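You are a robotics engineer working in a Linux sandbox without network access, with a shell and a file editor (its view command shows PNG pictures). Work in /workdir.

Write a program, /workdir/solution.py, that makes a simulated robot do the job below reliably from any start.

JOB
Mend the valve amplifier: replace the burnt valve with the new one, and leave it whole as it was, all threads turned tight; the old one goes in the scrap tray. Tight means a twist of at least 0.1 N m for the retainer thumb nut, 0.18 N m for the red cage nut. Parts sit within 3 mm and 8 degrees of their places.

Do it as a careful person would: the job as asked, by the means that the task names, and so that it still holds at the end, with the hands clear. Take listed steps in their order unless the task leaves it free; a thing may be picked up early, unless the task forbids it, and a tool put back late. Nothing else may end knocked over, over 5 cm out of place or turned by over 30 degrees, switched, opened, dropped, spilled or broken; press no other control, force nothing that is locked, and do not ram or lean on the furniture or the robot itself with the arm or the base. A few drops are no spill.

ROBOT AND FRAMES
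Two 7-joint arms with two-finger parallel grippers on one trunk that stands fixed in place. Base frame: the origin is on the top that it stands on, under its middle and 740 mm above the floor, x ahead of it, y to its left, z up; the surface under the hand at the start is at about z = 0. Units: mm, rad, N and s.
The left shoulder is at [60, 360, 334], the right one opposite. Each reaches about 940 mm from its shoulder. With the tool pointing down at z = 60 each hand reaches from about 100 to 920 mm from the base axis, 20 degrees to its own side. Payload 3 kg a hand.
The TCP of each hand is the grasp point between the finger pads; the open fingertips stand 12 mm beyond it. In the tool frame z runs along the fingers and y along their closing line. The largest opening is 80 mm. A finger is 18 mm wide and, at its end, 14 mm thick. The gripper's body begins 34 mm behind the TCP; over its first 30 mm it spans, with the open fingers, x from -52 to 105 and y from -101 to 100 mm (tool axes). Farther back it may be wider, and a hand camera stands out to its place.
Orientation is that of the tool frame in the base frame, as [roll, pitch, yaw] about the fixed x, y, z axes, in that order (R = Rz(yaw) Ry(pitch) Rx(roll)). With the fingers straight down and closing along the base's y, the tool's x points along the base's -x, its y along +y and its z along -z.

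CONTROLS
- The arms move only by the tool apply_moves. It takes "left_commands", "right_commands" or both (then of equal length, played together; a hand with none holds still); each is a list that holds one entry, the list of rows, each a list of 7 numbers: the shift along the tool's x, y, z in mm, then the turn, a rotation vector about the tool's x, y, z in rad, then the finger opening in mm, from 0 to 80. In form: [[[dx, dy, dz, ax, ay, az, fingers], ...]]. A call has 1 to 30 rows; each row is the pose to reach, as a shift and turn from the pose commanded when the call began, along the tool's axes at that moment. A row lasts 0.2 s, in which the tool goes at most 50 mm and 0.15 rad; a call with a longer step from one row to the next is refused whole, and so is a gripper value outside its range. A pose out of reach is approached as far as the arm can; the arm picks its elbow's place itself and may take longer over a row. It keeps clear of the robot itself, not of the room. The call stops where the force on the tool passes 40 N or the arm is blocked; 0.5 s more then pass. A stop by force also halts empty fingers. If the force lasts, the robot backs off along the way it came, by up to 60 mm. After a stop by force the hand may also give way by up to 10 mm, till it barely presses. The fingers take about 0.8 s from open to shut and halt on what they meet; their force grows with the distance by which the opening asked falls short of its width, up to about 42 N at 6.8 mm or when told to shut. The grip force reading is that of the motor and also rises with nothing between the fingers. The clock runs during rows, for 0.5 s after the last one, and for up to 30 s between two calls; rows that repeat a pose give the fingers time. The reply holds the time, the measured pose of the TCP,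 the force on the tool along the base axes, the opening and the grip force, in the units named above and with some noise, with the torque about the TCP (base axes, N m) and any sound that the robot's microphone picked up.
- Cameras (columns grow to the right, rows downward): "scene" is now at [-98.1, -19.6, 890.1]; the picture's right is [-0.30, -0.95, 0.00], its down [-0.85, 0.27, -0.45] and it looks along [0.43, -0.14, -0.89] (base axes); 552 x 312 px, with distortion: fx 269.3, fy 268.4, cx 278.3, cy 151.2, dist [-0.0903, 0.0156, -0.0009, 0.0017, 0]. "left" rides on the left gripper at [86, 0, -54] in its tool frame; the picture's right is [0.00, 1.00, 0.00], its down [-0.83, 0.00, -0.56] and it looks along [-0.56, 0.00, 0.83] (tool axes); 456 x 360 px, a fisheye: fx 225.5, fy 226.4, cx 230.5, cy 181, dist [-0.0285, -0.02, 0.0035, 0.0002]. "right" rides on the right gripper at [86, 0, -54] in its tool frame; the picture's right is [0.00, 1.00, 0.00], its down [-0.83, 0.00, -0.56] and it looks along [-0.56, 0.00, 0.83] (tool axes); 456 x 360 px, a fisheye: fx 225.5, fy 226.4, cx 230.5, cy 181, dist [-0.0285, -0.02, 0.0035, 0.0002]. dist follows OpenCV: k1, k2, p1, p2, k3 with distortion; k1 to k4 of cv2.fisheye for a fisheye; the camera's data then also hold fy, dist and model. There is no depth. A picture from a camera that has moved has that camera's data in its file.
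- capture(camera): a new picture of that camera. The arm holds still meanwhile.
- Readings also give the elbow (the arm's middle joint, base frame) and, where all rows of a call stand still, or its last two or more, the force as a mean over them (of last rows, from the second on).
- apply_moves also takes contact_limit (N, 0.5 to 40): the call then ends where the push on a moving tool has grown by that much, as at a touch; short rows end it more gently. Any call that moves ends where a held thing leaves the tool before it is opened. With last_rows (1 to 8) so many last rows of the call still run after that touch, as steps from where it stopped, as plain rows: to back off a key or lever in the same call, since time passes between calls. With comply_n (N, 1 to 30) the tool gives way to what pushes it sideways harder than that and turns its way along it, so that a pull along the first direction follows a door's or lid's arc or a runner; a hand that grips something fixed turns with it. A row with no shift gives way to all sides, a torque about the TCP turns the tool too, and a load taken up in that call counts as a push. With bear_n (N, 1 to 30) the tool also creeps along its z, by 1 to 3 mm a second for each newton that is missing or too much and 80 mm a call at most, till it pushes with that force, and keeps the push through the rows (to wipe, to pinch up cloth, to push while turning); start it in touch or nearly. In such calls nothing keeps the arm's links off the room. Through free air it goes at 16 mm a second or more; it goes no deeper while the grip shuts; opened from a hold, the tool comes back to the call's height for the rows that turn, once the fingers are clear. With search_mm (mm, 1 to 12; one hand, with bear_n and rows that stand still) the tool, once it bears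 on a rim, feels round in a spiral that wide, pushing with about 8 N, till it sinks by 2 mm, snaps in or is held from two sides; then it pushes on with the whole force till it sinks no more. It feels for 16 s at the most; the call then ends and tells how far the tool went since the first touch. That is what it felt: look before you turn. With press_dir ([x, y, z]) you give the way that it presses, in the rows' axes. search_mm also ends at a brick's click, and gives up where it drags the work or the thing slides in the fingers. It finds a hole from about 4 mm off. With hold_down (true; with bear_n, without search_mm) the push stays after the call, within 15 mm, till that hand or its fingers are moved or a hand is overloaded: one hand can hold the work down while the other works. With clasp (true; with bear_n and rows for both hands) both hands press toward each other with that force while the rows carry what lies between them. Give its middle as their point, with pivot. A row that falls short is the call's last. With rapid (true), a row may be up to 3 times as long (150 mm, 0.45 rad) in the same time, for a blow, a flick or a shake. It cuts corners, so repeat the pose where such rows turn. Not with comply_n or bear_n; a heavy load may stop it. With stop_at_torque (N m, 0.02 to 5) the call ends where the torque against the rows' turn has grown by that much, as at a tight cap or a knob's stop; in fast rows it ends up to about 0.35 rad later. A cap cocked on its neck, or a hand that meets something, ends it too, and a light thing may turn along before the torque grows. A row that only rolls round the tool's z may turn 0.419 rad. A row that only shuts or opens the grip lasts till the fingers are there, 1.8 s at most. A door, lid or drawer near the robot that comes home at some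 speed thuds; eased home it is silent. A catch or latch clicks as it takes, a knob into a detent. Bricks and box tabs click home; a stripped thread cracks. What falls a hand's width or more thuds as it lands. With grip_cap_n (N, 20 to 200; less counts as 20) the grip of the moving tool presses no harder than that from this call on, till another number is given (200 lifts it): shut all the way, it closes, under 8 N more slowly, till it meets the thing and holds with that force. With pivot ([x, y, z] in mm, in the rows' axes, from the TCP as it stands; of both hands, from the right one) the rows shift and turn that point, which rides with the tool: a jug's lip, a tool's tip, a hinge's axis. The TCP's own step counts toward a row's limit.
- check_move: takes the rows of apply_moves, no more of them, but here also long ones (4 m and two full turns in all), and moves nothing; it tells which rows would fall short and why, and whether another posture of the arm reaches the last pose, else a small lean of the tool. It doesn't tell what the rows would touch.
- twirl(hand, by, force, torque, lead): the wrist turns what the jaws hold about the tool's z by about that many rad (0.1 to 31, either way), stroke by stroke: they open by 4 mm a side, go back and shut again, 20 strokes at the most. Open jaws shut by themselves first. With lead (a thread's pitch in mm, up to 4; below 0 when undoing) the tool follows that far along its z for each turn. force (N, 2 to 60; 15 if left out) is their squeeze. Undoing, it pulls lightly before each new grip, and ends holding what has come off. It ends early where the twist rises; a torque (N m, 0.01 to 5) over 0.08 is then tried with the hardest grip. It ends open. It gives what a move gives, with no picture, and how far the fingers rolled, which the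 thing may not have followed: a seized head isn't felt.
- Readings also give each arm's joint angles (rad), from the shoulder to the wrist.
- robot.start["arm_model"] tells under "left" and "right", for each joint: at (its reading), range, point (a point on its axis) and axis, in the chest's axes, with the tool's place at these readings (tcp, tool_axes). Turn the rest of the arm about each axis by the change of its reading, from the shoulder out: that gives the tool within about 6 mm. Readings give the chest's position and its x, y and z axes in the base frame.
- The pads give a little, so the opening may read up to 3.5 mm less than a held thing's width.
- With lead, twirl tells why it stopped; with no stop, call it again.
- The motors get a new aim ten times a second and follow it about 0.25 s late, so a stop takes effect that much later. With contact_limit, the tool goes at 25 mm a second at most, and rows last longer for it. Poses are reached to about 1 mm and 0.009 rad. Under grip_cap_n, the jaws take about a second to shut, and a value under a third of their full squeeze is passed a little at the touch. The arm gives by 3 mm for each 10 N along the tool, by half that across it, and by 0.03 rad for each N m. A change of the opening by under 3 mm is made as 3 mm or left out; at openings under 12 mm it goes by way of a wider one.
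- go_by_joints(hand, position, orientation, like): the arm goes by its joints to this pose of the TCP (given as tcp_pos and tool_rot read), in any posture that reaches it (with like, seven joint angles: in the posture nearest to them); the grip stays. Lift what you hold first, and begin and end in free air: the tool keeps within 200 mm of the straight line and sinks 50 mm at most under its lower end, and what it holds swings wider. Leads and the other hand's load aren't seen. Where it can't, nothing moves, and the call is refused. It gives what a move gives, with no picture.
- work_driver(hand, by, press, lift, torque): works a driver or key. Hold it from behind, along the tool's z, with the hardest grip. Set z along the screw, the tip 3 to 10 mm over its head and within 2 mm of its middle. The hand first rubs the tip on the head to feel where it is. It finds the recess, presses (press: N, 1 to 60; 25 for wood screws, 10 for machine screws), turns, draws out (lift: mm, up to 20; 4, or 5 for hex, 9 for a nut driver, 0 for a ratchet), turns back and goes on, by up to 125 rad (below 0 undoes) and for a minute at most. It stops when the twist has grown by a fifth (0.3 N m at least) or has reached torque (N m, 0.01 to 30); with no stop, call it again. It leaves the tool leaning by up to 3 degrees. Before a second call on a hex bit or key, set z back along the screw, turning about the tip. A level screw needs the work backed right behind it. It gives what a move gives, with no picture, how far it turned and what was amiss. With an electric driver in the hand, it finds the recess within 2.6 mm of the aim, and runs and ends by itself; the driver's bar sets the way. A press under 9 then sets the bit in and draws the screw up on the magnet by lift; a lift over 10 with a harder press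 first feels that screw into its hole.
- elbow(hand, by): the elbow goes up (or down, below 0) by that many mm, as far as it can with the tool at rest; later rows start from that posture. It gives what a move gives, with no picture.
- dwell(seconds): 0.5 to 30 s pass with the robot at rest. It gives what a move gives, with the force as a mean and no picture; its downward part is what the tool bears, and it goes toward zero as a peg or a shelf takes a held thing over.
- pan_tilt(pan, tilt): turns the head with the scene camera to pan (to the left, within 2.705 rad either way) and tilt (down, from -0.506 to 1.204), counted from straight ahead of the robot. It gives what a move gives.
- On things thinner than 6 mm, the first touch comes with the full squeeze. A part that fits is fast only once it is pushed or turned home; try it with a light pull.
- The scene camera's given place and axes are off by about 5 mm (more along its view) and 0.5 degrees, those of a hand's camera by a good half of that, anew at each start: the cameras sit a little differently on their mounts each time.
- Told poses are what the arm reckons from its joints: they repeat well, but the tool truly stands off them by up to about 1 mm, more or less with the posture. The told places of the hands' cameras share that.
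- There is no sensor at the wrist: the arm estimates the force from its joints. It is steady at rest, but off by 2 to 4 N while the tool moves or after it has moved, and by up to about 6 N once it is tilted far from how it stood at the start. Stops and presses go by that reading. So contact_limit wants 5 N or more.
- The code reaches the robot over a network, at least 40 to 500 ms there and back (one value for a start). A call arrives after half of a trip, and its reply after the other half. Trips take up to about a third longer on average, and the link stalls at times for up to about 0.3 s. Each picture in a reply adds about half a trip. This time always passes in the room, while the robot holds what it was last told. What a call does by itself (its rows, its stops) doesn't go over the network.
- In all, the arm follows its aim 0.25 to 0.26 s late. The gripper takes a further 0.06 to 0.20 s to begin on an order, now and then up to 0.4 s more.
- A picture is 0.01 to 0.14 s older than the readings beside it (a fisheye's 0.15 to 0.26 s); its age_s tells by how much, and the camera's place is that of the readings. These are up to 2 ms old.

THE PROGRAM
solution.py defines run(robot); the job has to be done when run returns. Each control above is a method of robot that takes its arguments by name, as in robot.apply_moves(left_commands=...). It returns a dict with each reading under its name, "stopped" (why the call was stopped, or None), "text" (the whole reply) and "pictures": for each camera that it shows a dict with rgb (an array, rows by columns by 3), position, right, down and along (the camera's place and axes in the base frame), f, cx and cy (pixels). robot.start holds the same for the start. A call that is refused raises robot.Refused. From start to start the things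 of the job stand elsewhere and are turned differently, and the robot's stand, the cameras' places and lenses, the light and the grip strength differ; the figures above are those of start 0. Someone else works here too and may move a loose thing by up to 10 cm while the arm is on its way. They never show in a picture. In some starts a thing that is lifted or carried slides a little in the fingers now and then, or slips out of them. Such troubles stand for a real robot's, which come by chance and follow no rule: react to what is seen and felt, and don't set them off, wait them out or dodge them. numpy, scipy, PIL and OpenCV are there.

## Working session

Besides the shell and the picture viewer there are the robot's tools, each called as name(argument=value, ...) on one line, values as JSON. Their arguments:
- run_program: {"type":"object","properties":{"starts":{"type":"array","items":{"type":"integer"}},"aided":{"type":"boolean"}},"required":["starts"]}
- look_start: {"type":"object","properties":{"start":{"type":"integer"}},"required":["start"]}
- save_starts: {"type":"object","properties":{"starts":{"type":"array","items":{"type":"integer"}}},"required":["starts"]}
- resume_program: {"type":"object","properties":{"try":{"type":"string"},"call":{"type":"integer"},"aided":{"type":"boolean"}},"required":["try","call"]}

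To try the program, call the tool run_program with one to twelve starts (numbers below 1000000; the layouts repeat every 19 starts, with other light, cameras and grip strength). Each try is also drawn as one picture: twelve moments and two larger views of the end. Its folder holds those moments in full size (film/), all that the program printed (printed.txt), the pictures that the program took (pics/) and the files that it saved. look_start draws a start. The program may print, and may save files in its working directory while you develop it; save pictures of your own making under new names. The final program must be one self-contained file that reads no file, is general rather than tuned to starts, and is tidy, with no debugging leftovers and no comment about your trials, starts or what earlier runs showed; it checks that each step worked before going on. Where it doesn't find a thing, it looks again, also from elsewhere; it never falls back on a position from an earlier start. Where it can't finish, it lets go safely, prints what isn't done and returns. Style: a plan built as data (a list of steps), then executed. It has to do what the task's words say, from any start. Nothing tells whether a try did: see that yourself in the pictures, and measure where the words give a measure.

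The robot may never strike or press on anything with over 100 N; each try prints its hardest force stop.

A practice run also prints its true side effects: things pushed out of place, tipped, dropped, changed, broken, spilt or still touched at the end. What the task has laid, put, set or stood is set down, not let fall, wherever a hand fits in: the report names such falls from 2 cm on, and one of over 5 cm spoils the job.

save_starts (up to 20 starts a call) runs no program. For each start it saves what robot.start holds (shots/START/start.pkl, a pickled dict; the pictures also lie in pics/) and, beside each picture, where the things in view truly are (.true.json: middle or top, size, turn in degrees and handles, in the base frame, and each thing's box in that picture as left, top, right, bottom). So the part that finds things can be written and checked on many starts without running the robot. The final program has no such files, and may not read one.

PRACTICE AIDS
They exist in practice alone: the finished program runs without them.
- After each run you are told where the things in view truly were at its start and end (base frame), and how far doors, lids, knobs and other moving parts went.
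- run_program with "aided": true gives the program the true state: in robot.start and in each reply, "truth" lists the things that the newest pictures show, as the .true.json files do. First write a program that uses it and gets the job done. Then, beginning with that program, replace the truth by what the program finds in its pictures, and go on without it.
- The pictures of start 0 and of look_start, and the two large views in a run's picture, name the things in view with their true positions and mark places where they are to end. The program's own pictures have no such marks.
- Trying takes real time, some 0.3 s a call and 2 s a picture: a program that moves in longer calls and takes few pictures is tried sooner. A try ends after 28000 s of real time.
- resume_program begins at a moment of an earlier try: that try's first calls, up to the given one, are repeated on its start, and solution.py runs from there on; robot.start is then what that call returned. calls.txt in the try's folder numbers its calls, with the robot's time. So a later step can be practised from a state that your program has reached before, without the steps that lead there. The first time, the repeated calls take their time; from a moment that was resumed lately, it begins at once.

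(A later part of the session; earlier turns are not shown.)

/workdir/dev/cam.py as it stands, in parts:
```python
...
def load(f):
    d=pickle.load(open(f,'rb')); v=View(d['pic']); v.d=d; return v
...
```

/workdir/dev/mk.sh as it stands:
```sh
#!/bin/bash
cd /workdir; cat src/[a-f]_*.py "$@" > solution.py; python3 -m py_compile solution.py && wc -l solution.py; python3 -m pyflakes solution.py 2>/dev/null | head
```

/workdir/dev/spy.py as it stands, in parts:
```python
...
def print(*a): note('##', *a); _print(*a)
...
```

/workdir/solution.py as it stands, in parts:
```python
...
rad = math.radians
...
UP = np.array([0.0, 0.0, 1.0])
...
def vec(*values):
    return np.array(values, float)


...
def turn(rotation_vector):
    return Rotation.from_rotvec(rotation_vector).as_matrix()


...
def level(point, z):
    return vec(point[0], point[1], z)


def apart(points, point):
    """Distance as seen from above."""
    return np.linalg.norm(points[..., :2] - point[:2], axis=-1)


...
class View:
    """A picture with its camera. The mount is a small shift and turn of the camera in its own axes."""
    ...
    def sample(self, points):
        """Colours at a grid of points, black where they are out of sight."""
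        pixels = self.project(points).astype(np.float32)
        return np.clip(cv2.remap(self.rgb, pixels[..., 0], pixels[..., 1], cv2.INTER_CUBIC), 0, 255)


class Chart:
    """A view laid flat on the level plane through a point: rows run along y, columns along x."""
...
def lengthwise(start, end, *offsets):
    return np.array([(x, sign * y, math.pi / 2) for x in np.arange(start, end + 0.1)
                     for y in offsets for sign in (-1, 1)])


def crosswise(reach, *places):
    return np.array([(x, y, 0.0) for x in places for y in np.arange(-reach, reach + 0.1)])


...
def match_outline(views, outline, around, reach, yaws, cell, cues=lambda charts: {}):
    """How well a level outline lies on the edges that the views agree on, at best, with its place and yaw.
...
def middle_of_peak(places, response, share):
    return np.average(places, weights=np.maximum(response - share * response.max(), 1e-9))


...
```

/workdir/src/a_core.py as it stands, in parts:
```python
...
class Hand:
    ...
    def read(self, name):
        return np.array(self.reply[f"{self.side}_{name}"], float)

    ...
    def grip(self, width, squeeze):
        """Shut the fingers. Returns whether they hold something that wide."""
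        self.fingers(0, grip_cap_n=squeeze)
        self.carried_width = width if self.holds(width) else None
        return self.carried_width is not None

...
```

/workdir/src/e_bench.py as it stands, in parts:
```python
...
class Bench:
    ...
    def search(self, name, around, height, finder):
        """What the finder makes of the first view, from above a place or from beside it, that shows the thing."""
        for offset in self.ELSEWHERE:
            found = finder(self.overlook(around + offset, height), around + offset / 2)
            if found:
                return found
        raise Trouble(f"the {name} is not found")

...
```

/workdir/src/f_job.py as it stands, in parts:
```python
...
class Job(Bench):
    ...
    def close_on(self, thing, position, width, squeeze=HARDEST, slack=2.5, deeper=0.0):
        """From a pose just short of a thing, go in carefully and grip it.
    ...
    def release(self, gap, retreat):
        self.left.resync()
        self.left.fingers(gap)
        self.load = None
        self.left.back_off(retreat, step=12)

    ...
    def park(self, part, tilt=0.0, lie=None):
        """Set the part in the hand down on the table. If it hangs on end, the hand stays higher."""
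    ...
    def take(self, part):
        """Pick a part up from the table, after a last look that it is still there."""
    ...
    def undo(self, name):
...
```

```bash
cd /workdir && cat > dev/t57.py <<'E'
import glob,re,ast,sys,numpy as np,math
from scipy.spatial.transform import Rotation as R
def P(m): p=re.search(r' L \[(.*?)\] yaw (\S+)',m); return np.array(eval(p[1])),float(p[2])
def tool(v,yaw): a=math.radians(yaw); return np.round([v[0]*math.cos(a)+v[1]*math.sin(a),-v[0]*math.sin(a)+v[1]*math.cos(a)],1)
out=[]
for run in sorted(glob.glob('runs/039_*')):
    L=[l for l in open(run+'/log.txt').read().splitlines() if 'TRUE' not in l and 'TEXT' not in l]; rec={}
    for i,l in enumerate(L):
        if ' undo.park.release.fingers L' in l:
            p,y=P(l); s=next(m for m in L[i:] if '> sightings' in m); name=s.split("'")[1]; seen=ast.literal_eval(s[s.index('[',s.index(name)):-1])
            if seen: rec[name]=dict(park=p,yaw=y,first=np.array(seen[0]))
        if 'start_thread.take.close_on.grip.fingers L' in l:
            p,y=P(l); s=next(m for m in L[i::-1] if '> sightings' in m); name=s.split("'")[1]; r=rec.get(name)
            if not r or np.linalg.norm((p-r['park'])[:2])>6: continue
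            rel=next(m for m in L[i:] if 'start_thread.lower_onto' in m and 'lower_onto' not in L[L.index(m)+1]); rp,ry=P(rel)
            s=next(m for m in L[L.index(rel):] if '> sightings' in m); seen=ast.literal_eval(s[s.index('[',s.index(name)):-1])
            if not seen: continue
            e=tool(np.array(seen[0])-rp,ry)   # nut relative to the TCP, hand frame
            print(run[-3:],name[:5],'yaws',r['yaw'],y,'first-park',tool(r['first']-r['park'],y),'park-take',tool(r['park']-p,y),'in hand',e,'S' if 'search' in rel else '')
            if abs(e).max()<6: out.append([*tool(r['park']-p,y),*e])
o=np.array(out); print(o.std(0),np.corrcoef(o[:,0],o[:,2])[0,1],(o[:,2]-o[:,0]).std(), o.mean(0))
E
python3 dev/t57.py
```

```text
107 inner yaws -90.0 -90.0 first-park [ 1.3 -0.1] park-take [-0.8 -0.9] in hand [ 0.6 -0.5] 
107 red c yaws -90.0 -90.0 first-park [ 1.6 -0.1] park-take [-1.5  0.4] in hand [-0.9 -0.3] S
108 outer yaws -89.0 -90.0 first-park [0.7 1.2] park-take [-0.4 -1.7] in hand [1.4 0.2] S
108 red c yaws -90.0 -90.0 first-park [-0.3  0.7] park-take [ 1.1 -1. ] in hand [ 1.9 -0.3] S
109 red c yaws -90.0 -90.0 first-park [0.  0.8] park-take [-0.1 -1.1] in hand [ 0.1 -0.5] 
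110 red c yaws -90.0 -90.0 first-park [0.8 1. ] park-take [-1.1 -1.6] in hand [-0.4 -0.8] S
111 outer yaws -89.0 -89.0 first-park [1.7 0.4] park-take [-3.1 -0.4] in hand [367.1 347.1] S
112 outer yaws -90.0 -90.0 first-park [ 1.  -1.7] park-take [-0.6  1.7] in hand [-135.3  114.1] 
112 inner yaws 90.0 90.0 first-park [-2.1  0.5] park-take [ 1.8 -1.8] in hand [-0.5 -1.1] S
112 red c yaws -90.0 -90.0 first-park [ 1.5 -0.4] park-take [-1.7  0.6] in hand [-4.5  1.8] S
113 outer yaws -90.0 -90.0 first-park [-0.6  1.3] park-take [ 0.7 -0.7] in hand [1.3 0.3] 
113 red c yaws -90.0 -90.0 first-park [-0.2  0.4] park-take [-0.  -1.1] in hand [0.5 0.2] S
114 inner yaws -90.0 -90.0 first-park [0.1 1.1] park-take [-0.2 -1.4] in hand [0.7 1.4] 
114 red c yaws -90.0 -90.0 first-park [-0.2  0.9] park-take [ 0.7 -0.9] in hand [0.9 0. ] 
115 inner yaws -90.0 -90.0 first-park [-0.2  0.3] park-take [ 0.5 -0. ] in hand [2.4 0.6] S
115 red c yaws -90.0 -90.0 first-park [0.3 1. ] park-take [-0.6 -0.4] in hand [-0.1 -0.9] 
116 outer yaws -90.0 -90.0 first-park [-0.1 -0.9] park-take [0.3 1.1] in hand [-0.9 -0.1] S
116 inner yaws 90.0 90.0 first-park [-0.4  0.2] park-take [ 0.5 -0.8] in hand [-0.8 -1.1] 
116 red c yaws -90.0 -90.0 first-park [-0.7 -0.5] park-take [0.1 0.4] in hand [-0.3  0.5] 
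117 outer yaws -90.0 -90.0 first-park [ 1.3 -1.8] park-take [-1.3  1.6] in hand [-2.7 -0.4] S
117 inner yaws -91.0 -90.0 first-park [ 0.3 -1.2] park-take [-0.1  1.3] in hand [-1.2 -0.8] 
117 red c yaws -90.0 -90.0 first-park [ 0.6 -1.2] park-take [-0.9  1.1] in hand [-1.3  0.4] S
118 outer yaws -90.0 -90.0 first-park [0.8 1.1] park-take [-0.9 -1. ] in hand [ 0.  -0.9] 
118 red c yaws -90.0 -90.0 first-park [0.2 0.8] park-take [-0.8 -1.9] in hand [-0.1 -0. ] 
[0.86722937 1.05689394 1.47245368 0.74068597] 0.5548290229979973 1.2260600068903102 [-0.21363636 -0.44545455 -0.17727273 -0.10454545]
```

```bash
cd /workdir && dev/mk.sh >/dev/null; cat > /tmp/q2.py <<'E'
import sys,pickle,glob; sys.path.insert(0,'/workdir')
from solution import *
ims=[]
for run in sorted(glob.glob('/workdir/runs/039_*')):
    for f in sorted(glob.glob(run+'/c*.pkl')):
        d=pickle.load(open(f,'rb'))
        if 'square_up' in d['where']:
            v=View(d['pic'],d['mount']); c=Chart(v,d['post']+vec(50,0,100),150,0.9)
            ims.append((c.rgb*(0.4+0.6*c.seen[...,None])).astype(np.uint8)); break
im=np.vstack([np.hstack(ims[i:i+4]) for i in (0,4,8)])
cv2.imwrite('/tmp/o.png',im[...,::-1])
E
python3 /tmp/q2.py
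```

```text
(no output)
```

View /tmp/o.png

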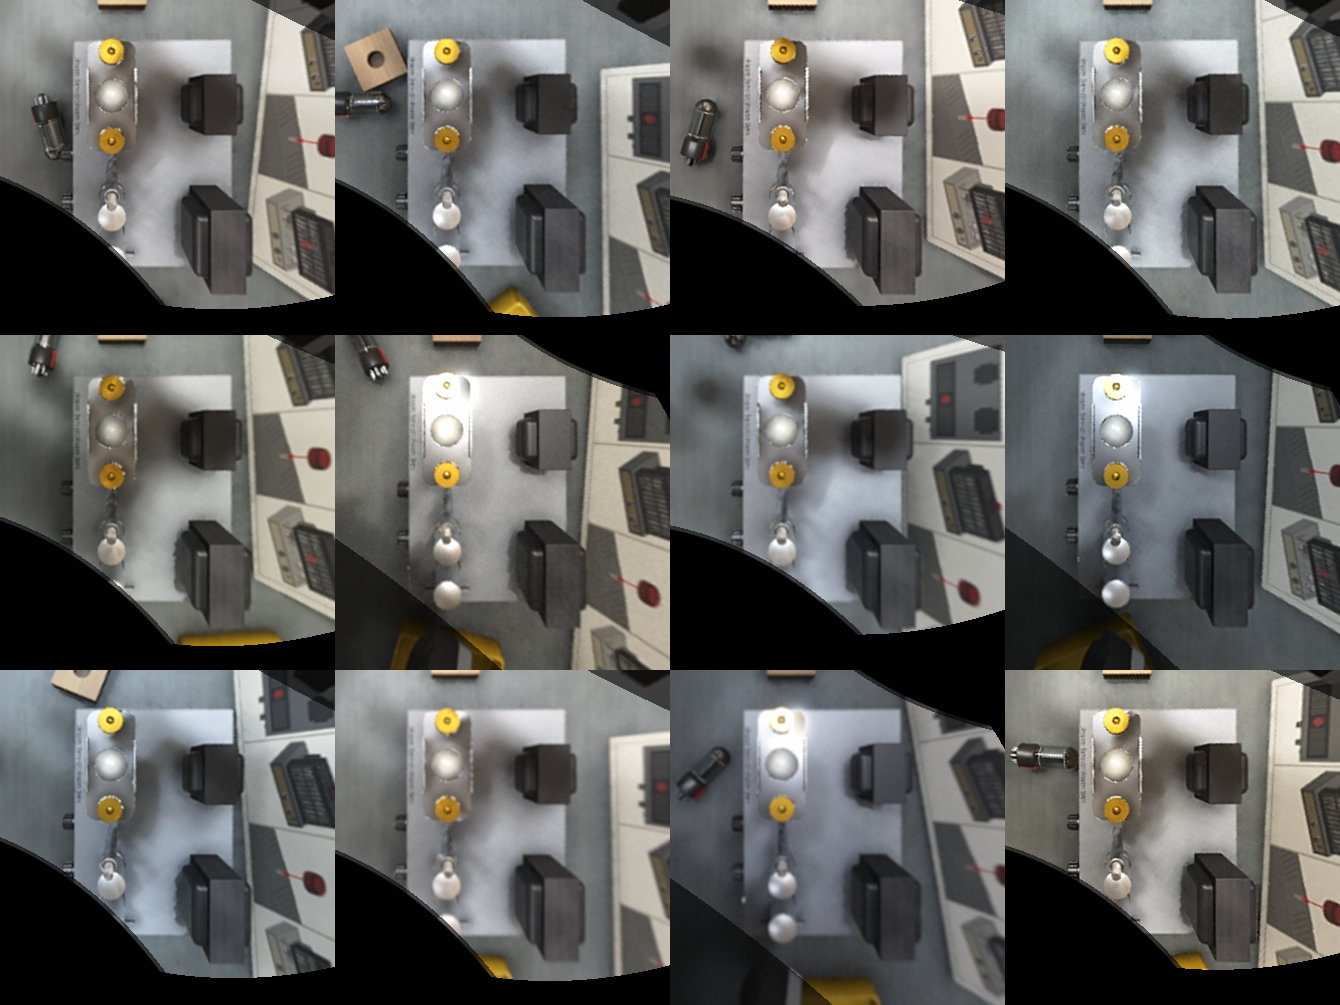

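```bash
cd /workdir && cat > dev/t58.py <<'E'
import sys,pickle,glob; sys.path.insert(0,'/workdir')
from solution import *
res=[]
for run in sorted(glob.glob('/workdir/runs/039_*')):
    fs=sorted(glob.glob(run+'/c*.pkl')); D=[pickle.load(open(f,'rb')) for f in fs]
    for d,nx in zip(D,D[1:]):
        if 'square_up' in d['where']:
            v=View(d['pic'],d['mount']); post,yaw=nx['post'],nx['yaw']; R=turn(UP*yaw); out=[]
            for axis,c,span in ((0,-43,(-120,-10)),(0,130,(-122,-100)),(0,130,(-15,20)),(1,-126,(45,125)),(1,121,(45,70))):
                s=np.linspace(-8,8,81); t=np.linspace(*span,30)
                g=np.stack(np.broadcast_arrays(c+s[None],t[:,None],52.0),-1) if axis==0 else np.stack(np.broadcast_arrays(t[:,None],c+s[None],52.0),-1)
                sh=np.median(np.log(v.sample(g@R.T+post).mean(-1)+20),0); sl=np.abs(np.gradient(sh))
                out.append(round(c+middle_of_peak(s,sl,0.6),1))
            print(run[-3:],out); res.append(out)
print(np.median(res,0),np.std(res,0))
E
python3 dev/t58.py
```

```text
107 [np.float64(-42.3), np.float64(132.4), np.float64(132.7), np.float64(-126.3), np.float64(123.6)]
107 [np.float64(-42.0), np.float64(132.5), np.float64(132.3), np.float64(-125.8), np.float64(123.6)]
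108 [np.float64(-43.2), np.float64(130.4), np.float64(131.4), np.float64(-126.2), np.float64(122.4)]
108 [np.float64(-42.9), np.float64(130.7), np.float64(131.3), np.float64(-125.8), np.float64(122.5)]
109 [np.float64(-42.3), np.float64(132.3), np.float64(132.4), np.float64(-126.4), np.float64(122.7)]
109 [np.float64(-42.4), np.float64(132.4), np.float64(132.3), np.float64(-126.3), np.float64(122.9)]
110 [np.float64(-42.1), np.float64(131.9), np.float64(132.2), np.float64(-126.1), np.float64(123.2)]
110 [np.float64(-41.9), np.float64(132.0), np.float64(132.0), np.float64(-125.7), np.float64(123.3)]
111 [np.float64(-42.7), np.float64(131.4), np.float64(132.3), np.float64(-126.5), np.float64(121.6)]
112 [np.float64(-42.4), np.float64(130.7), np.float64(131.3), np.float64(-125.5), np.float64(123.5)]
112 [np.float64(-42.2), np.float64(137.8), np.float64(132.3), np.float64(-127.9), np.float64(122.6)]
112 [np.float64(-37.4), np.float64(131.6), np.float64(130.1), np.float64(-126.6), np.float64(125.4)]
112 [np.float64(-42.3), np.float64(133.4), np.float64(133.7), np.float64(-127.7), np.float64(123.0)]
112 [np.float64(-36.9), np.float64(130.6), np.float64(131.9), np.float64(-125.5), np.float64(123.8)]
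112 [np.float64(-42.8), np.float64(130.5), np.float64(130.8), np.float64(-124.9), np.float64(123.7)]
112 [np.float64(-42.5), np.float64(137.9), np.float64(131.9), np.float64(-127.7), np.float64(123.1)]
112 [np.float64(-41.9), np.float64(130.8), np.float64(131.7), np.float64(-127.8), np.float64(123.8)]
113 [np.float64(-42.8), np.float64(131.2), np.float64(131.5), np.float64(-126.1), np.float64(123.3)]
113 [np.float64(-42.9), np.float64(132.0), np.float64(131.9), np.float64(-126.5), np.float64(123.0)]
114 [np.float64(-43.4), np.float64(129.8), np.float64(130.1), np.float64(-126.8), np.float64(121.1)]
114 [np.float64(-41.8), np.float64(135.9), np.float64(131.4), np.float64(-125.8), np.float64(123.2)]
114 [np.float64(-43.1), np.float64(128.9), np.float64(131.6), np.float64(-127.7), np.float64(120.4)]
114 [np.float64(-43.5), np.float64(132.1), np.float64(132.2), np.float64(-126.5), np.float64(122.9)]
114 [np.float64(-43.5), np.float64(129.2), np.float64(130.4), np.float64(-128.1), np.float64(119.8)]
114 [np.float64(-42.0), np.float64(136.5), np.float64(131.9), np.float64(-127.3), np.float64(122.0)]
114 [np.float64(-43.0), np.float64(130.1), np.float64(133.0), np.float64(-127.2), np.float64(120.4)]
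115 [np.float64(-42.7), np.float64(133.6), np.float64(132.1), np.float64(-126.5), np.float64(123.1)]
115 [np.float64(-42.6), np.float64(133.1), np.float64(132.1), np.float64(-126.5), np.float64(123.0)]
116 [np.float64(-42.8), np.float64(131.3), np.float64(131.0), np.float64(-125.9), np.float64(122.6)]
116 [np.float64(-42.7), np.float64(131.3), np.float64(130.8), np.float64(-125.9), np.float64(122.3)]
117 [np.float64(-42.7), np.float64(131.4), np.float64(131.8), np.float64(-126.9), np.float64(121.6)]
117 [np.float64(-43.9), np.float64(136.5), np.float64(130.0), np.float64(-126.8), np.float64(122.7)]
117 [np.float64(-43.3), np.float64(131.9), np.float64(132.1), np.float64(-127.6), np.float64(126.7)]
117 [np.float64(-43.1), np.float64(130.4), np.float64(131.8), np.float64(-126.5), np.float64(128.4)]
117 [np.float64(-42.2), np.float64(131.9), np.float64(131.7), np.float64(-126.1), np.float64(122.0)]
117 [np.float64(-43.5), np.float64(133.4), np.float64(130.0), np.float64(-126.2), np.float64(123.5)]
117 [np.float64(-42.6), np.float64(131.4), np.float64(135.9), np.float64(-127.0), np.float64(122.8)]
118 [np.float64(-42.7), np.float64(131.1), np.float64(131.2), np.float64(-126.4), np.float64(121.7)]
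118 [np.float64(-42.2), np.float64(131.8), np.float64(131.5), np.float64(-126.3), np.float64(122.1)]
[ -42.7  131.8  131.8 -126.5  122.9] [1.31905072 2.12044926 1.04898436 0.74381075 1.51046753]
```

```bash
cd /workdir && for r in 112 114 117; do grep -A2 "square_up.* PIC" runs/039_start$r/log.txt | grep -v "TRUE\|^--" | cut -c1-150; done; cat > /tmp/q2.py <<'E'
import sys,pickle,glob; sys.path.insert(0,'/workdir')
from solution import *
ims=[]
for run in sorted(glob.glob('/workdir/runs/039_start11[247]')):
    for f in sorted(glob.glob(run+'/c*.pkl')):
        d=pickle.load(open(f,'rb'))
        if 'square_up' in d['where']:
            v=View(d['pic'],d['mount']); c=Chart(v,d['post']+vec(0,-65,149),60,0.6)
            ims.append((c.rgb*(0.4+0.6*c.seen[...,None])).astype(np.uint8))
ims+= [0*ims[0]]*(-len(ims)%6)
im=np.vstack([np.hstack(ims[i:i+6]) for i in range(0,len(ims),6)])
cv2.imwrite('/tmp/o.png',im[...,::-1])
E
python3 /tmp/q2.py
```

```text
100 square_up.search.overlook PIC left [305.0, -156.0, 315.0]
   > sightings ('outer thumb nut', [[303.4, -122.4, 149.0]])
104 square_up.search.overlook PIC left [305.0, -26.0, 315.0]
   > sightings ('outer thumb nut', [])
108 square_up.search.overlook PIC left [307.0, -286.0, 315.0]
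   > sightings ('outer thumb nut', [[303.7, -184.1, 149.0]])
112 square_up.search.overlook PIC left [195.0, -156.0, 316.0]
   > sightings ('outer thumb nut', [[303.6, -122.7, 149.0]])
116 square_up.search.overlook PIC left [416.0, -156.0, 314.0]
   > sightings ('outer thumb nut', [[302.6, -184.3, 149.0], [302.8, -121.8, 149.0]])
651 square_up.search.overlook PIC left [303.0, -155.0, 316.0]
   > sightings ('outer thumb nut', [[303.1, -122.6, 149.0]])
655 square_up.search.overlook PIC left [303.0, -25.0, 316.0]
   > sightings ('outer thumb nut', [[302.3, -187.8, 149.0]])
659 square_up.search.overlook PIC left [303.0, -284.0, 316.0]
   > sightings ('outer thumb nut', [[303.4, -183.6, 149.0], [302.9, -121.1, 149.0]])
100 square_up.search.overlook PIC left [308.0, -154.0, 313.0]
   > sightings ('outer thumb nut', [[304.2, -121.9, 149.0]])
104 square_up.search.overlook PIC left [308.0, -23.0, 313.0]
   > sightings ('outer thumb nut', [])
108 square_up.search.overlook PIC left [309.0, -285.0, 313.0]
   > sightings ('outer thumb nut', [[303.8, -184.1, 149.0]])
112 square_up.search.overlook PIC left [199.0, -154.0, 314.0]
   > sightings ('outer thumb nut', [[304.6, -182.8, 149.0], [304.4, -121.0, 149.0]])
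574 square_up.search.overlook PIC left [304.0, -150.0, 316.0]
   > sightings ('outer thumb nut', [[302.6, -121.1, 149.0]])
578 square_up.search.overlook PIC left [304.0, -20.0, 316.0]
   > sightings ('outer thumb nut', [[303.2, -182.6, 149.0]])
582 square_up.search.overlook PIC left [304.0, -281.0, 315.0]
   > sightings ('outer thumb nut', [[301.8, -183.1, 149.0], [301.8, -121.3, 149.0]])
101 square_up.search.overlook PIC left [303.0, -154.0, 313.0]
   > sightings ('outer thumb nut', [[303.6, -123.2, 149.0]])
105 square_up.search.overlook PIC left [303.0, -24.0, 313.0]
   > sightings ('outer thumb nut', [])
109 square_up.search.overlook PIC left [303.0, -284.0, 312.0]
   > sightings ('outer thumb nut', [[303.9, -184.8, 149.0]])
113 square_up.search.overlook PIC left [193.0, -154.0, 313.0]
   > sightings ('outer thumb nut', [[302.9, -123.1, 149.0], [302.5, -184.4, 149.0]])
595 square_up.search.overlook PIC left [303.0, -154.0, 315.0]
   > sightings ('outer thumb nut', [[303.4, -123.6, 149.0]])
599 square_up.search.overlook PIC left [301.0, -24.0, 315.0]
   > sightings ('outer thumb nut', [[301.6, -186.4, 149.0]])
603 square_up.search.overlook PIC left [302.0, -284.0, 315.0]
   > sightings ('outer thumb nut', [[303.6, -185.0, 149.0], [303.6, -123.0, 149.0]])
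```

View /tmp/o.png

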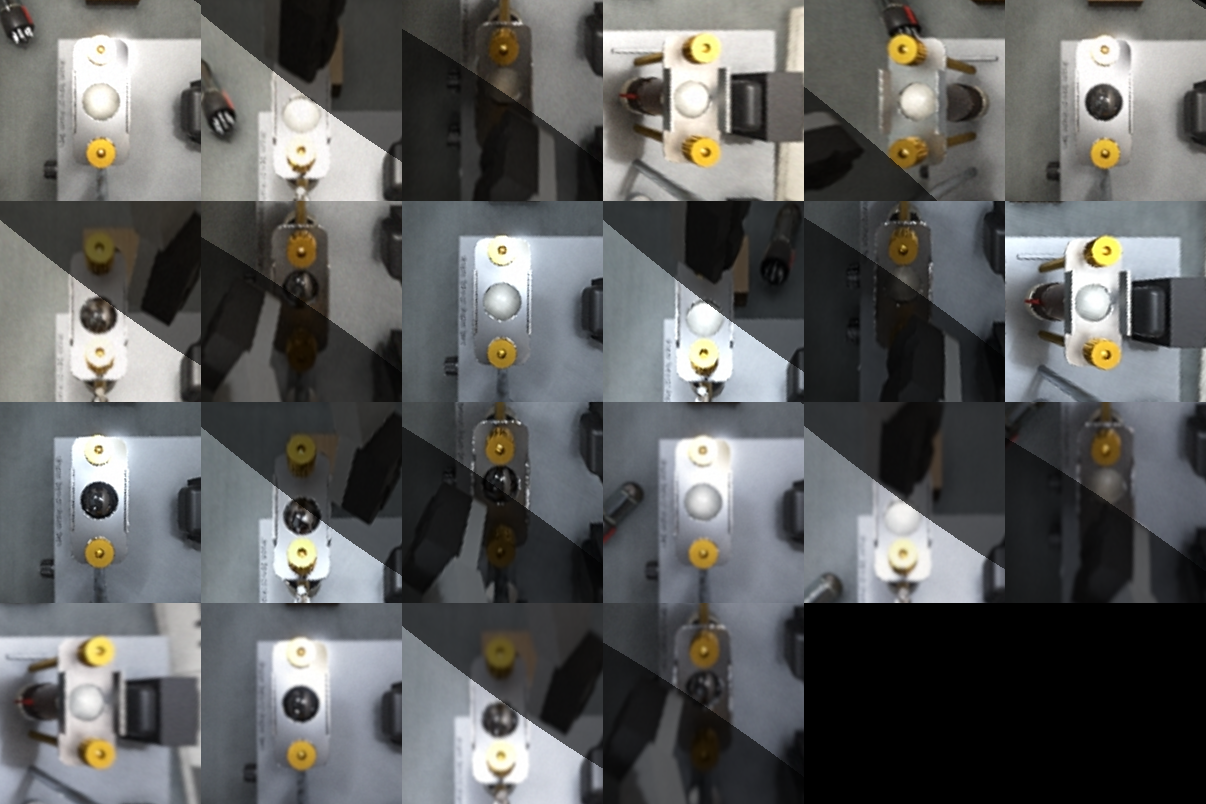

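```bash
cd /workdir && cat > dev/t58.py <<'E'
import sys,pickle,glob; sys.path.insert(0,'/workdir')
from solution import *
from multiprocessing import Pool
RIM=np.vstack([lengthwise(-87,87,124.7),crosswise(124,-87.3,87.3)])+(44.5,-1.8,0)
def one(run):
    fs=sorted(glob.glob(run+'/c*.pkl')); D=[pickle.load(open(f,'rb')) for f in fs]; out=[]; rng=np.random.default_rng(1)
    for f,d,nx in zip(fs,D,D[1:]):
        w=d['where']
        if d['post'] is None or apart(vec(*d['pic']['position']),d['post'])>130 or d['pic']['position'][2]<290: continue
        if not any(k in w for k in ('square_up','centre_on','put_back.glance')): continue
        v=View(d['pic'],d['mount']); post,yaw=nx['post'],nx['yaw']
        T=[t for t in d['truth'] or [] if t['name']=='valve amplifier']
        cage=any(t['name']=='valve cage' and t['centre'][2]>100 for t in d['truth'] or [])
        g=post+level(rng.uniform(-8,8,2),52); gy=yaw+rad(rng.uniform(-2,2))
        s,p,y=match_outline([v],RIM,g,15,gy+np.radians(np.linspace(-4,4,17)),1.0)
        out.append('%s %s %-22s cage %d cam %s score %.2f d %s dyaw %.1f'%(run[-3:],f[-8:-4],w[-32:-9],cage,np.round(vec(*d['pic']['position'])-post).astype(int),s,np.round(p-post,1)[:2],math.degrees(y-yaw)))
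    return out
if __name__=='__main__':
    with Pool(2) as P:
        for o in P.map(one,sorted(glob.glob('/workdir/runs/039_*'))[:7]): print('\n'.join(o))
E
time python3 dev/t58.py
```

```text
107 0036 rip_on_thread.centre_on cage 1 cam [  0  -1 318] score 0.31 d [-2.6  1.7] dyaw -0.0
107 0101 square_up.search       cage 0 cam [ -2 -65 316] score 0.39 d [0.7 0.5] dyaw -0.1
107 0104 rip_on_thread.centre_on cage 0 cam [ -2 -97 290] score 0.41 d [ 1.1 -0.1] dyaw 0.0
107 0427 put_back.glance_at     cage 0 cam [ -1 -65 296] score 0.33 d [0.3 0.5] dyaw 0.1
107 0449 rip_on_thread.centre_on cage 0 cam [ -1 -96 294] score 0.41 d [0.1 1.1] dyaw 0.2
107 0452 rip_on_thread.centre_on cage 0 cam [ -1 -32 354] score 0.47 d [-0.1  0.8] dyaw 0.1
107 0521 rip_on_thread.centre_on cage 0 cam [  0 -35 293] score 0.41 d [0.1 0.7] dyaw 0.2
107 0587 square_up.search       cage 0 cam [ -1 -65 315] score 0.38 d [0.5 0.5] dyaw 0.2
107 0612 put_back.glance_at     cage 1 cam [  0  -1 405] score 0.46 d [4.4 1. ] dyaw -0.3
108 0033 rip_on_thread.centre_on cage 1 cam [  1   1 319] score 0.32 d [-0.6  1.7] dyaw -0.3
108 0098 square_up.search       cage 0 cam [  1 -66 311] score 0.41 d [0.2 0.3] dyaw -0.2
108 0422 put_back.glance_at     cage 0 cam [  0 -64 297] score 0.34 d [0.2 0.3] dyaw -0.2
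108 0452 rip_on_thread.centre_on cage 0 cam [  1 -96 294] score 0.38 d [ 0.3 -0.6] dyaw -0.5
108 0562 rip_on_thread.centre_on cage 0 cam [  2 -33 293] score 0.35 d [0.3 0. ] dyaw -0.6
108 0629 square_up.search       cage 0 cam [  1 -64 316] score 0.41 d [-0. -0.] dyaw -0.0
108 0654 put_back.glance_at     cage 1 cam [  0   1 404] score 0.45 d [0.8 1.2] dyaw -0.1
109 0036 rip_on_thread.centre_on cage 1 cam [  0  -1 319] score 0.35 d [-0.4  1.6] dyaw 0.0
109 0100 square_up.search       cage 0 cam [ -1 -65 316] score 0.40 d [ 0.7 -0.1] dyaw -0.0
109 0103 rip_on_thread.centre_on cage 0 cam [  0 -95 290] score 0.40 d [0.4 0.7] dyaw -0.2
109 0106 rip_on_thread.centre_on cage 0 cam [ -1 -30 350] score 0.49 d [0.6 0.3] dyaw 0.1
109 0162 rip_on_thread.centre_on cage 0 cam [ -1  31 348] score 0.53 d [1.2 0.7] dyaw -0.1
109 0165 rip_on_thread.centre_on cage 0 cam [ -1 -99 348] score 0.50 d [0.7 0.5] dyaw 0.2
109 0461 put_back.glance_at     cage 0 cam [  2 -65 296] score 0.40 d [ 0.5 -1. ] dyaw 0.1
109 0488 rip_on_thread.centre_on cage 0 cam [  1 -95 294] score 0.39 d [-0.2  0.2] dyaw -0.1
109 0491 rip_on_thread.centre_on cage 0 cam [  1 -30 353] score 0.48 d [0.3 0.7] dyaw -0.1
109 0559 rip_on_thread.centre_on cage 0 cam [  0 -34 293] score 0.44 d [0.5 0.7] dyaw -0.0
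109 0562 rip_on_thread.centre_on cage 0 cam [  0  31 353] score 0.53 d [1.2 0.7] dyaw -0.1
109 0565 rip_on_thread.centre_on cage 0 cam [  0 -99 353] score 0.50 d [0.5 0.3] dyaw -0.1
109 0632 square_up.search       cage 0 cam [  0 -64 316] score 0.39 d [ 0.4 -0.1] dyaw 0.1
109 0655 put_back.glance_at     cage 1 cam [  1   2 406] score 0.47 d [ 1.8 -0.1] dyaw 0.1
110 0036 rip_on_thread.centre_on cage 1 cam [  1   0 318] score 0.31 d [-1.   1.8] dyaw -0.1
110 0099 square_up.search       cage 0 cam [  1 -65 315] score 0.39 d [1.  0.5] dyaw 0.0
110 0385 put_back.glance_at     cage 0 cam [  1 -64 297] score 0.35 d [ 1.  -1.1] dyaw -0.3
110 0410 rip_on_thread.centre_on cage 0 cam [  0 -96 294] score 0.38 d [ 0.2 -0.5] dyaw -0.5
110 0413 rip_on_thread.centre_on cage 0 cam [  0 -30 354] score 0.46 d [-0.1 -0.1] dyaw -0.3
110 0481 rip_on_thread.centre_on cage 0 cam [ -1 -35 294] score 0.42 d [0.6 1.1] dyaw -0.2
110 0484 rip_on_thread.centre_on cage 0 cam [ -1  31 354] score 0.52 d [1.4 1.5] dyaw -0.6
110 0487 rip_on_thread.centre_on cage 0 cam [ -1 -99 354] score 0.49 d [0.6 0.8] dyaw -0.3
110 0555 square_up.search       cage 0 cam [  0 -65 316] score 0.39 d [0.8 0.9] dyaw -0.0
110 0579 put_back.glance_at     cage 1 cam [  0   0 405] score 0.43 d [4.3 1. ] dyaw 0.0
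111 0033 rip_on_thread.centre_on cage 1 cam [  1  -1 318] score 0.31 d [-1.3 -0.1] dyaw -0.0
111 0098 square_up.search       cage 0 cam [  0 -66 313] score 0.37 d [20.2  1.4] dyaw -1.9
111 0446 put_back.glance_at     cage 0 cam [  0 -66 297] score 0.39 d [1.  0.6] dyaw -0.5
111 0531 rip_on_thread.centre_on cage 0 cam [  1 -97 293] score 0.34 d [-2.5  4.7] dyaw -2.4
111 0534 rip_on_thread.centre_on cage 0 cam [ -2 -33 352] score 0.47 d [-5.2  3. ] dyaw -2.4
111 0551 rip_on_thread.centre_on cage 0 cam [  0 -96 294] score 0.36 d [16.9  3.1] dyaw -2.9
111 0554 rip_on_thread.centre_on cage 0 cam [ -1 -31 354] score 0.49 d [-4.   3.4] dyaw -1.5
112 0036 rip_on_thread.centre_on cage 1 cam [ -1  -1 318] score 0.28 d [-2.2 -2.4] dyaw 0.3
112 0100 square_up.search       cage 0 cam [  2 -67 315] score 0.45 d [0.1 0.8] dyaw 0.1
112 0104 square_up.search       cage 0 cam [  2  63 315] score 0.48 d [ 1.1 -0.8] dyaw -0.0
112 0112 square_up.search       cage 0 cam [-108  -68  316] score 0.49 d [ 0.9 -1.3] dyaw -0.2
112 0412 put_back.glance_at     cage 0 cam [ -1 -65 296] score 0.32 d [-0.1  0.2] dyaw -0.1
112 0516 rip_on_thread.centre_on cage 0 cam [ -1 -96 292] score 0.34 d [ 0.4 -0.2] dyaw 0.1
112 0581 rip_on_thread.centre_on cage 0 cam [  0 -34 293] score 0.37 d [ 0.6 -0.8] dyaw 0.4
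112 0651 square_up.search       cage 0 cam [  0 -66 316] score 0.47 d [0.3 0.9] dyaw 0.2
112 0655 square_up.search       cage 0 cam [  0  64 316] score 0.45 d [ 0.6 -0.7] dyaw -0.0
112 0683 put_back.glance_at     cage 1 cam [ -1   0 405] score 0.41 d [ 5.3 -0.9] dyaw -0.5
113 0036 rip_on_thread.centre_on cage 1 cam [  0   1 318] score 0.34 d [-2.   1.5] dyaw 0.3
113 0101 square_up.search       cage 0 cam [ -1 -65 315] score 0.37 d [0.  0.4] dyaw -0.1
113 0158 rip_on_thread.centre_on cage 0 cam [  1  32 349] score 0.54 d [-0.9 -0.3] dyaw -0.1
113 0161 rip_on_thread.centre_on cage 0 cam [  1 -96 349] score 0.48 d [-0.5  0.8] dyaw 0.1
113 0466 put_back.glance_at     cage 0 cam [  0 -63 296] score 0.31 d [-0.1 -0.6] dyaw 0.1
113 0497 rip_on_thread.centre_on cage 0 cam [  0 -96 293] score 0.36 d [-0.9  0.1] dyaw 0.0
113 0561 rip_on_thread.centre_on cage 0 cam [  0 -33 294] score 0.39 d [-1.   0.3] dyaw 0.2
113 0564 rip_on_thread.centre_on cage 0 cam [  0  31 355] score 0.54 d [-1.2 -0. ] dyaw -0.3
113 0567 rip_on_thread.centre_on cage 0 cam [  1 -98 354] score 0.48 d [-0.5  0.8] dyaw -0.1
113 0635 square_up.search       cage 0 cam [  1 -64 315] score 0.37 d [-0.   0.1] dyaw -0.2
113 0661 put_back.glance_at     cage 1 cam [  1   1 406] score 0.51 d [5.4 0.4] dyaw 0.3
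real	0m6.460s
user	0m10.988s
sys	0m0.646s
```

```bash
cd /workdir && cat > /tmp/q2.py <<'E'
import sys,pickle,glob; sys.path.insert(0,'/workdir')
from solution import *
ims=[]
for run in sorted(glob.glob('/workdir/runs/039_*')):
    fs=sorted(glob.glob(run+'/c*.pkl')); D=[pickle.load(open(f,'rb')) for f in fs]
    C=[(int(f[-8:-4]),d) for f,d in zip(fs,D) if 'centre_on' in d['where']]
    for i,(n,d) in enumerate(C):
        if any(0<abs(n-m)<6 for m,_ in C):
            v=View(d['pic'],d['mount']); c=Chart(v,d['post']+vec(0,-65,151),60,0.8)
            im=(c.rgb*(0.4+0.6*c.seen[...,None])).astype(np.uint8); cv2.putText(im,'%s %d'%(run[-3:],n),(2,12),0,0.4,(255,0,0)); ims.append(im)
ims+= [0*ims[0]]*(-len(ims)%9)
im=np.vstack([np.hstack(ims[i:i+9]) for i in range(0,len(ims),9)])
cv2.imwrite('/tmp/o.png',im[...,::-1])
E
python3 /tmp/q2.py
```

```text
(no output)
```

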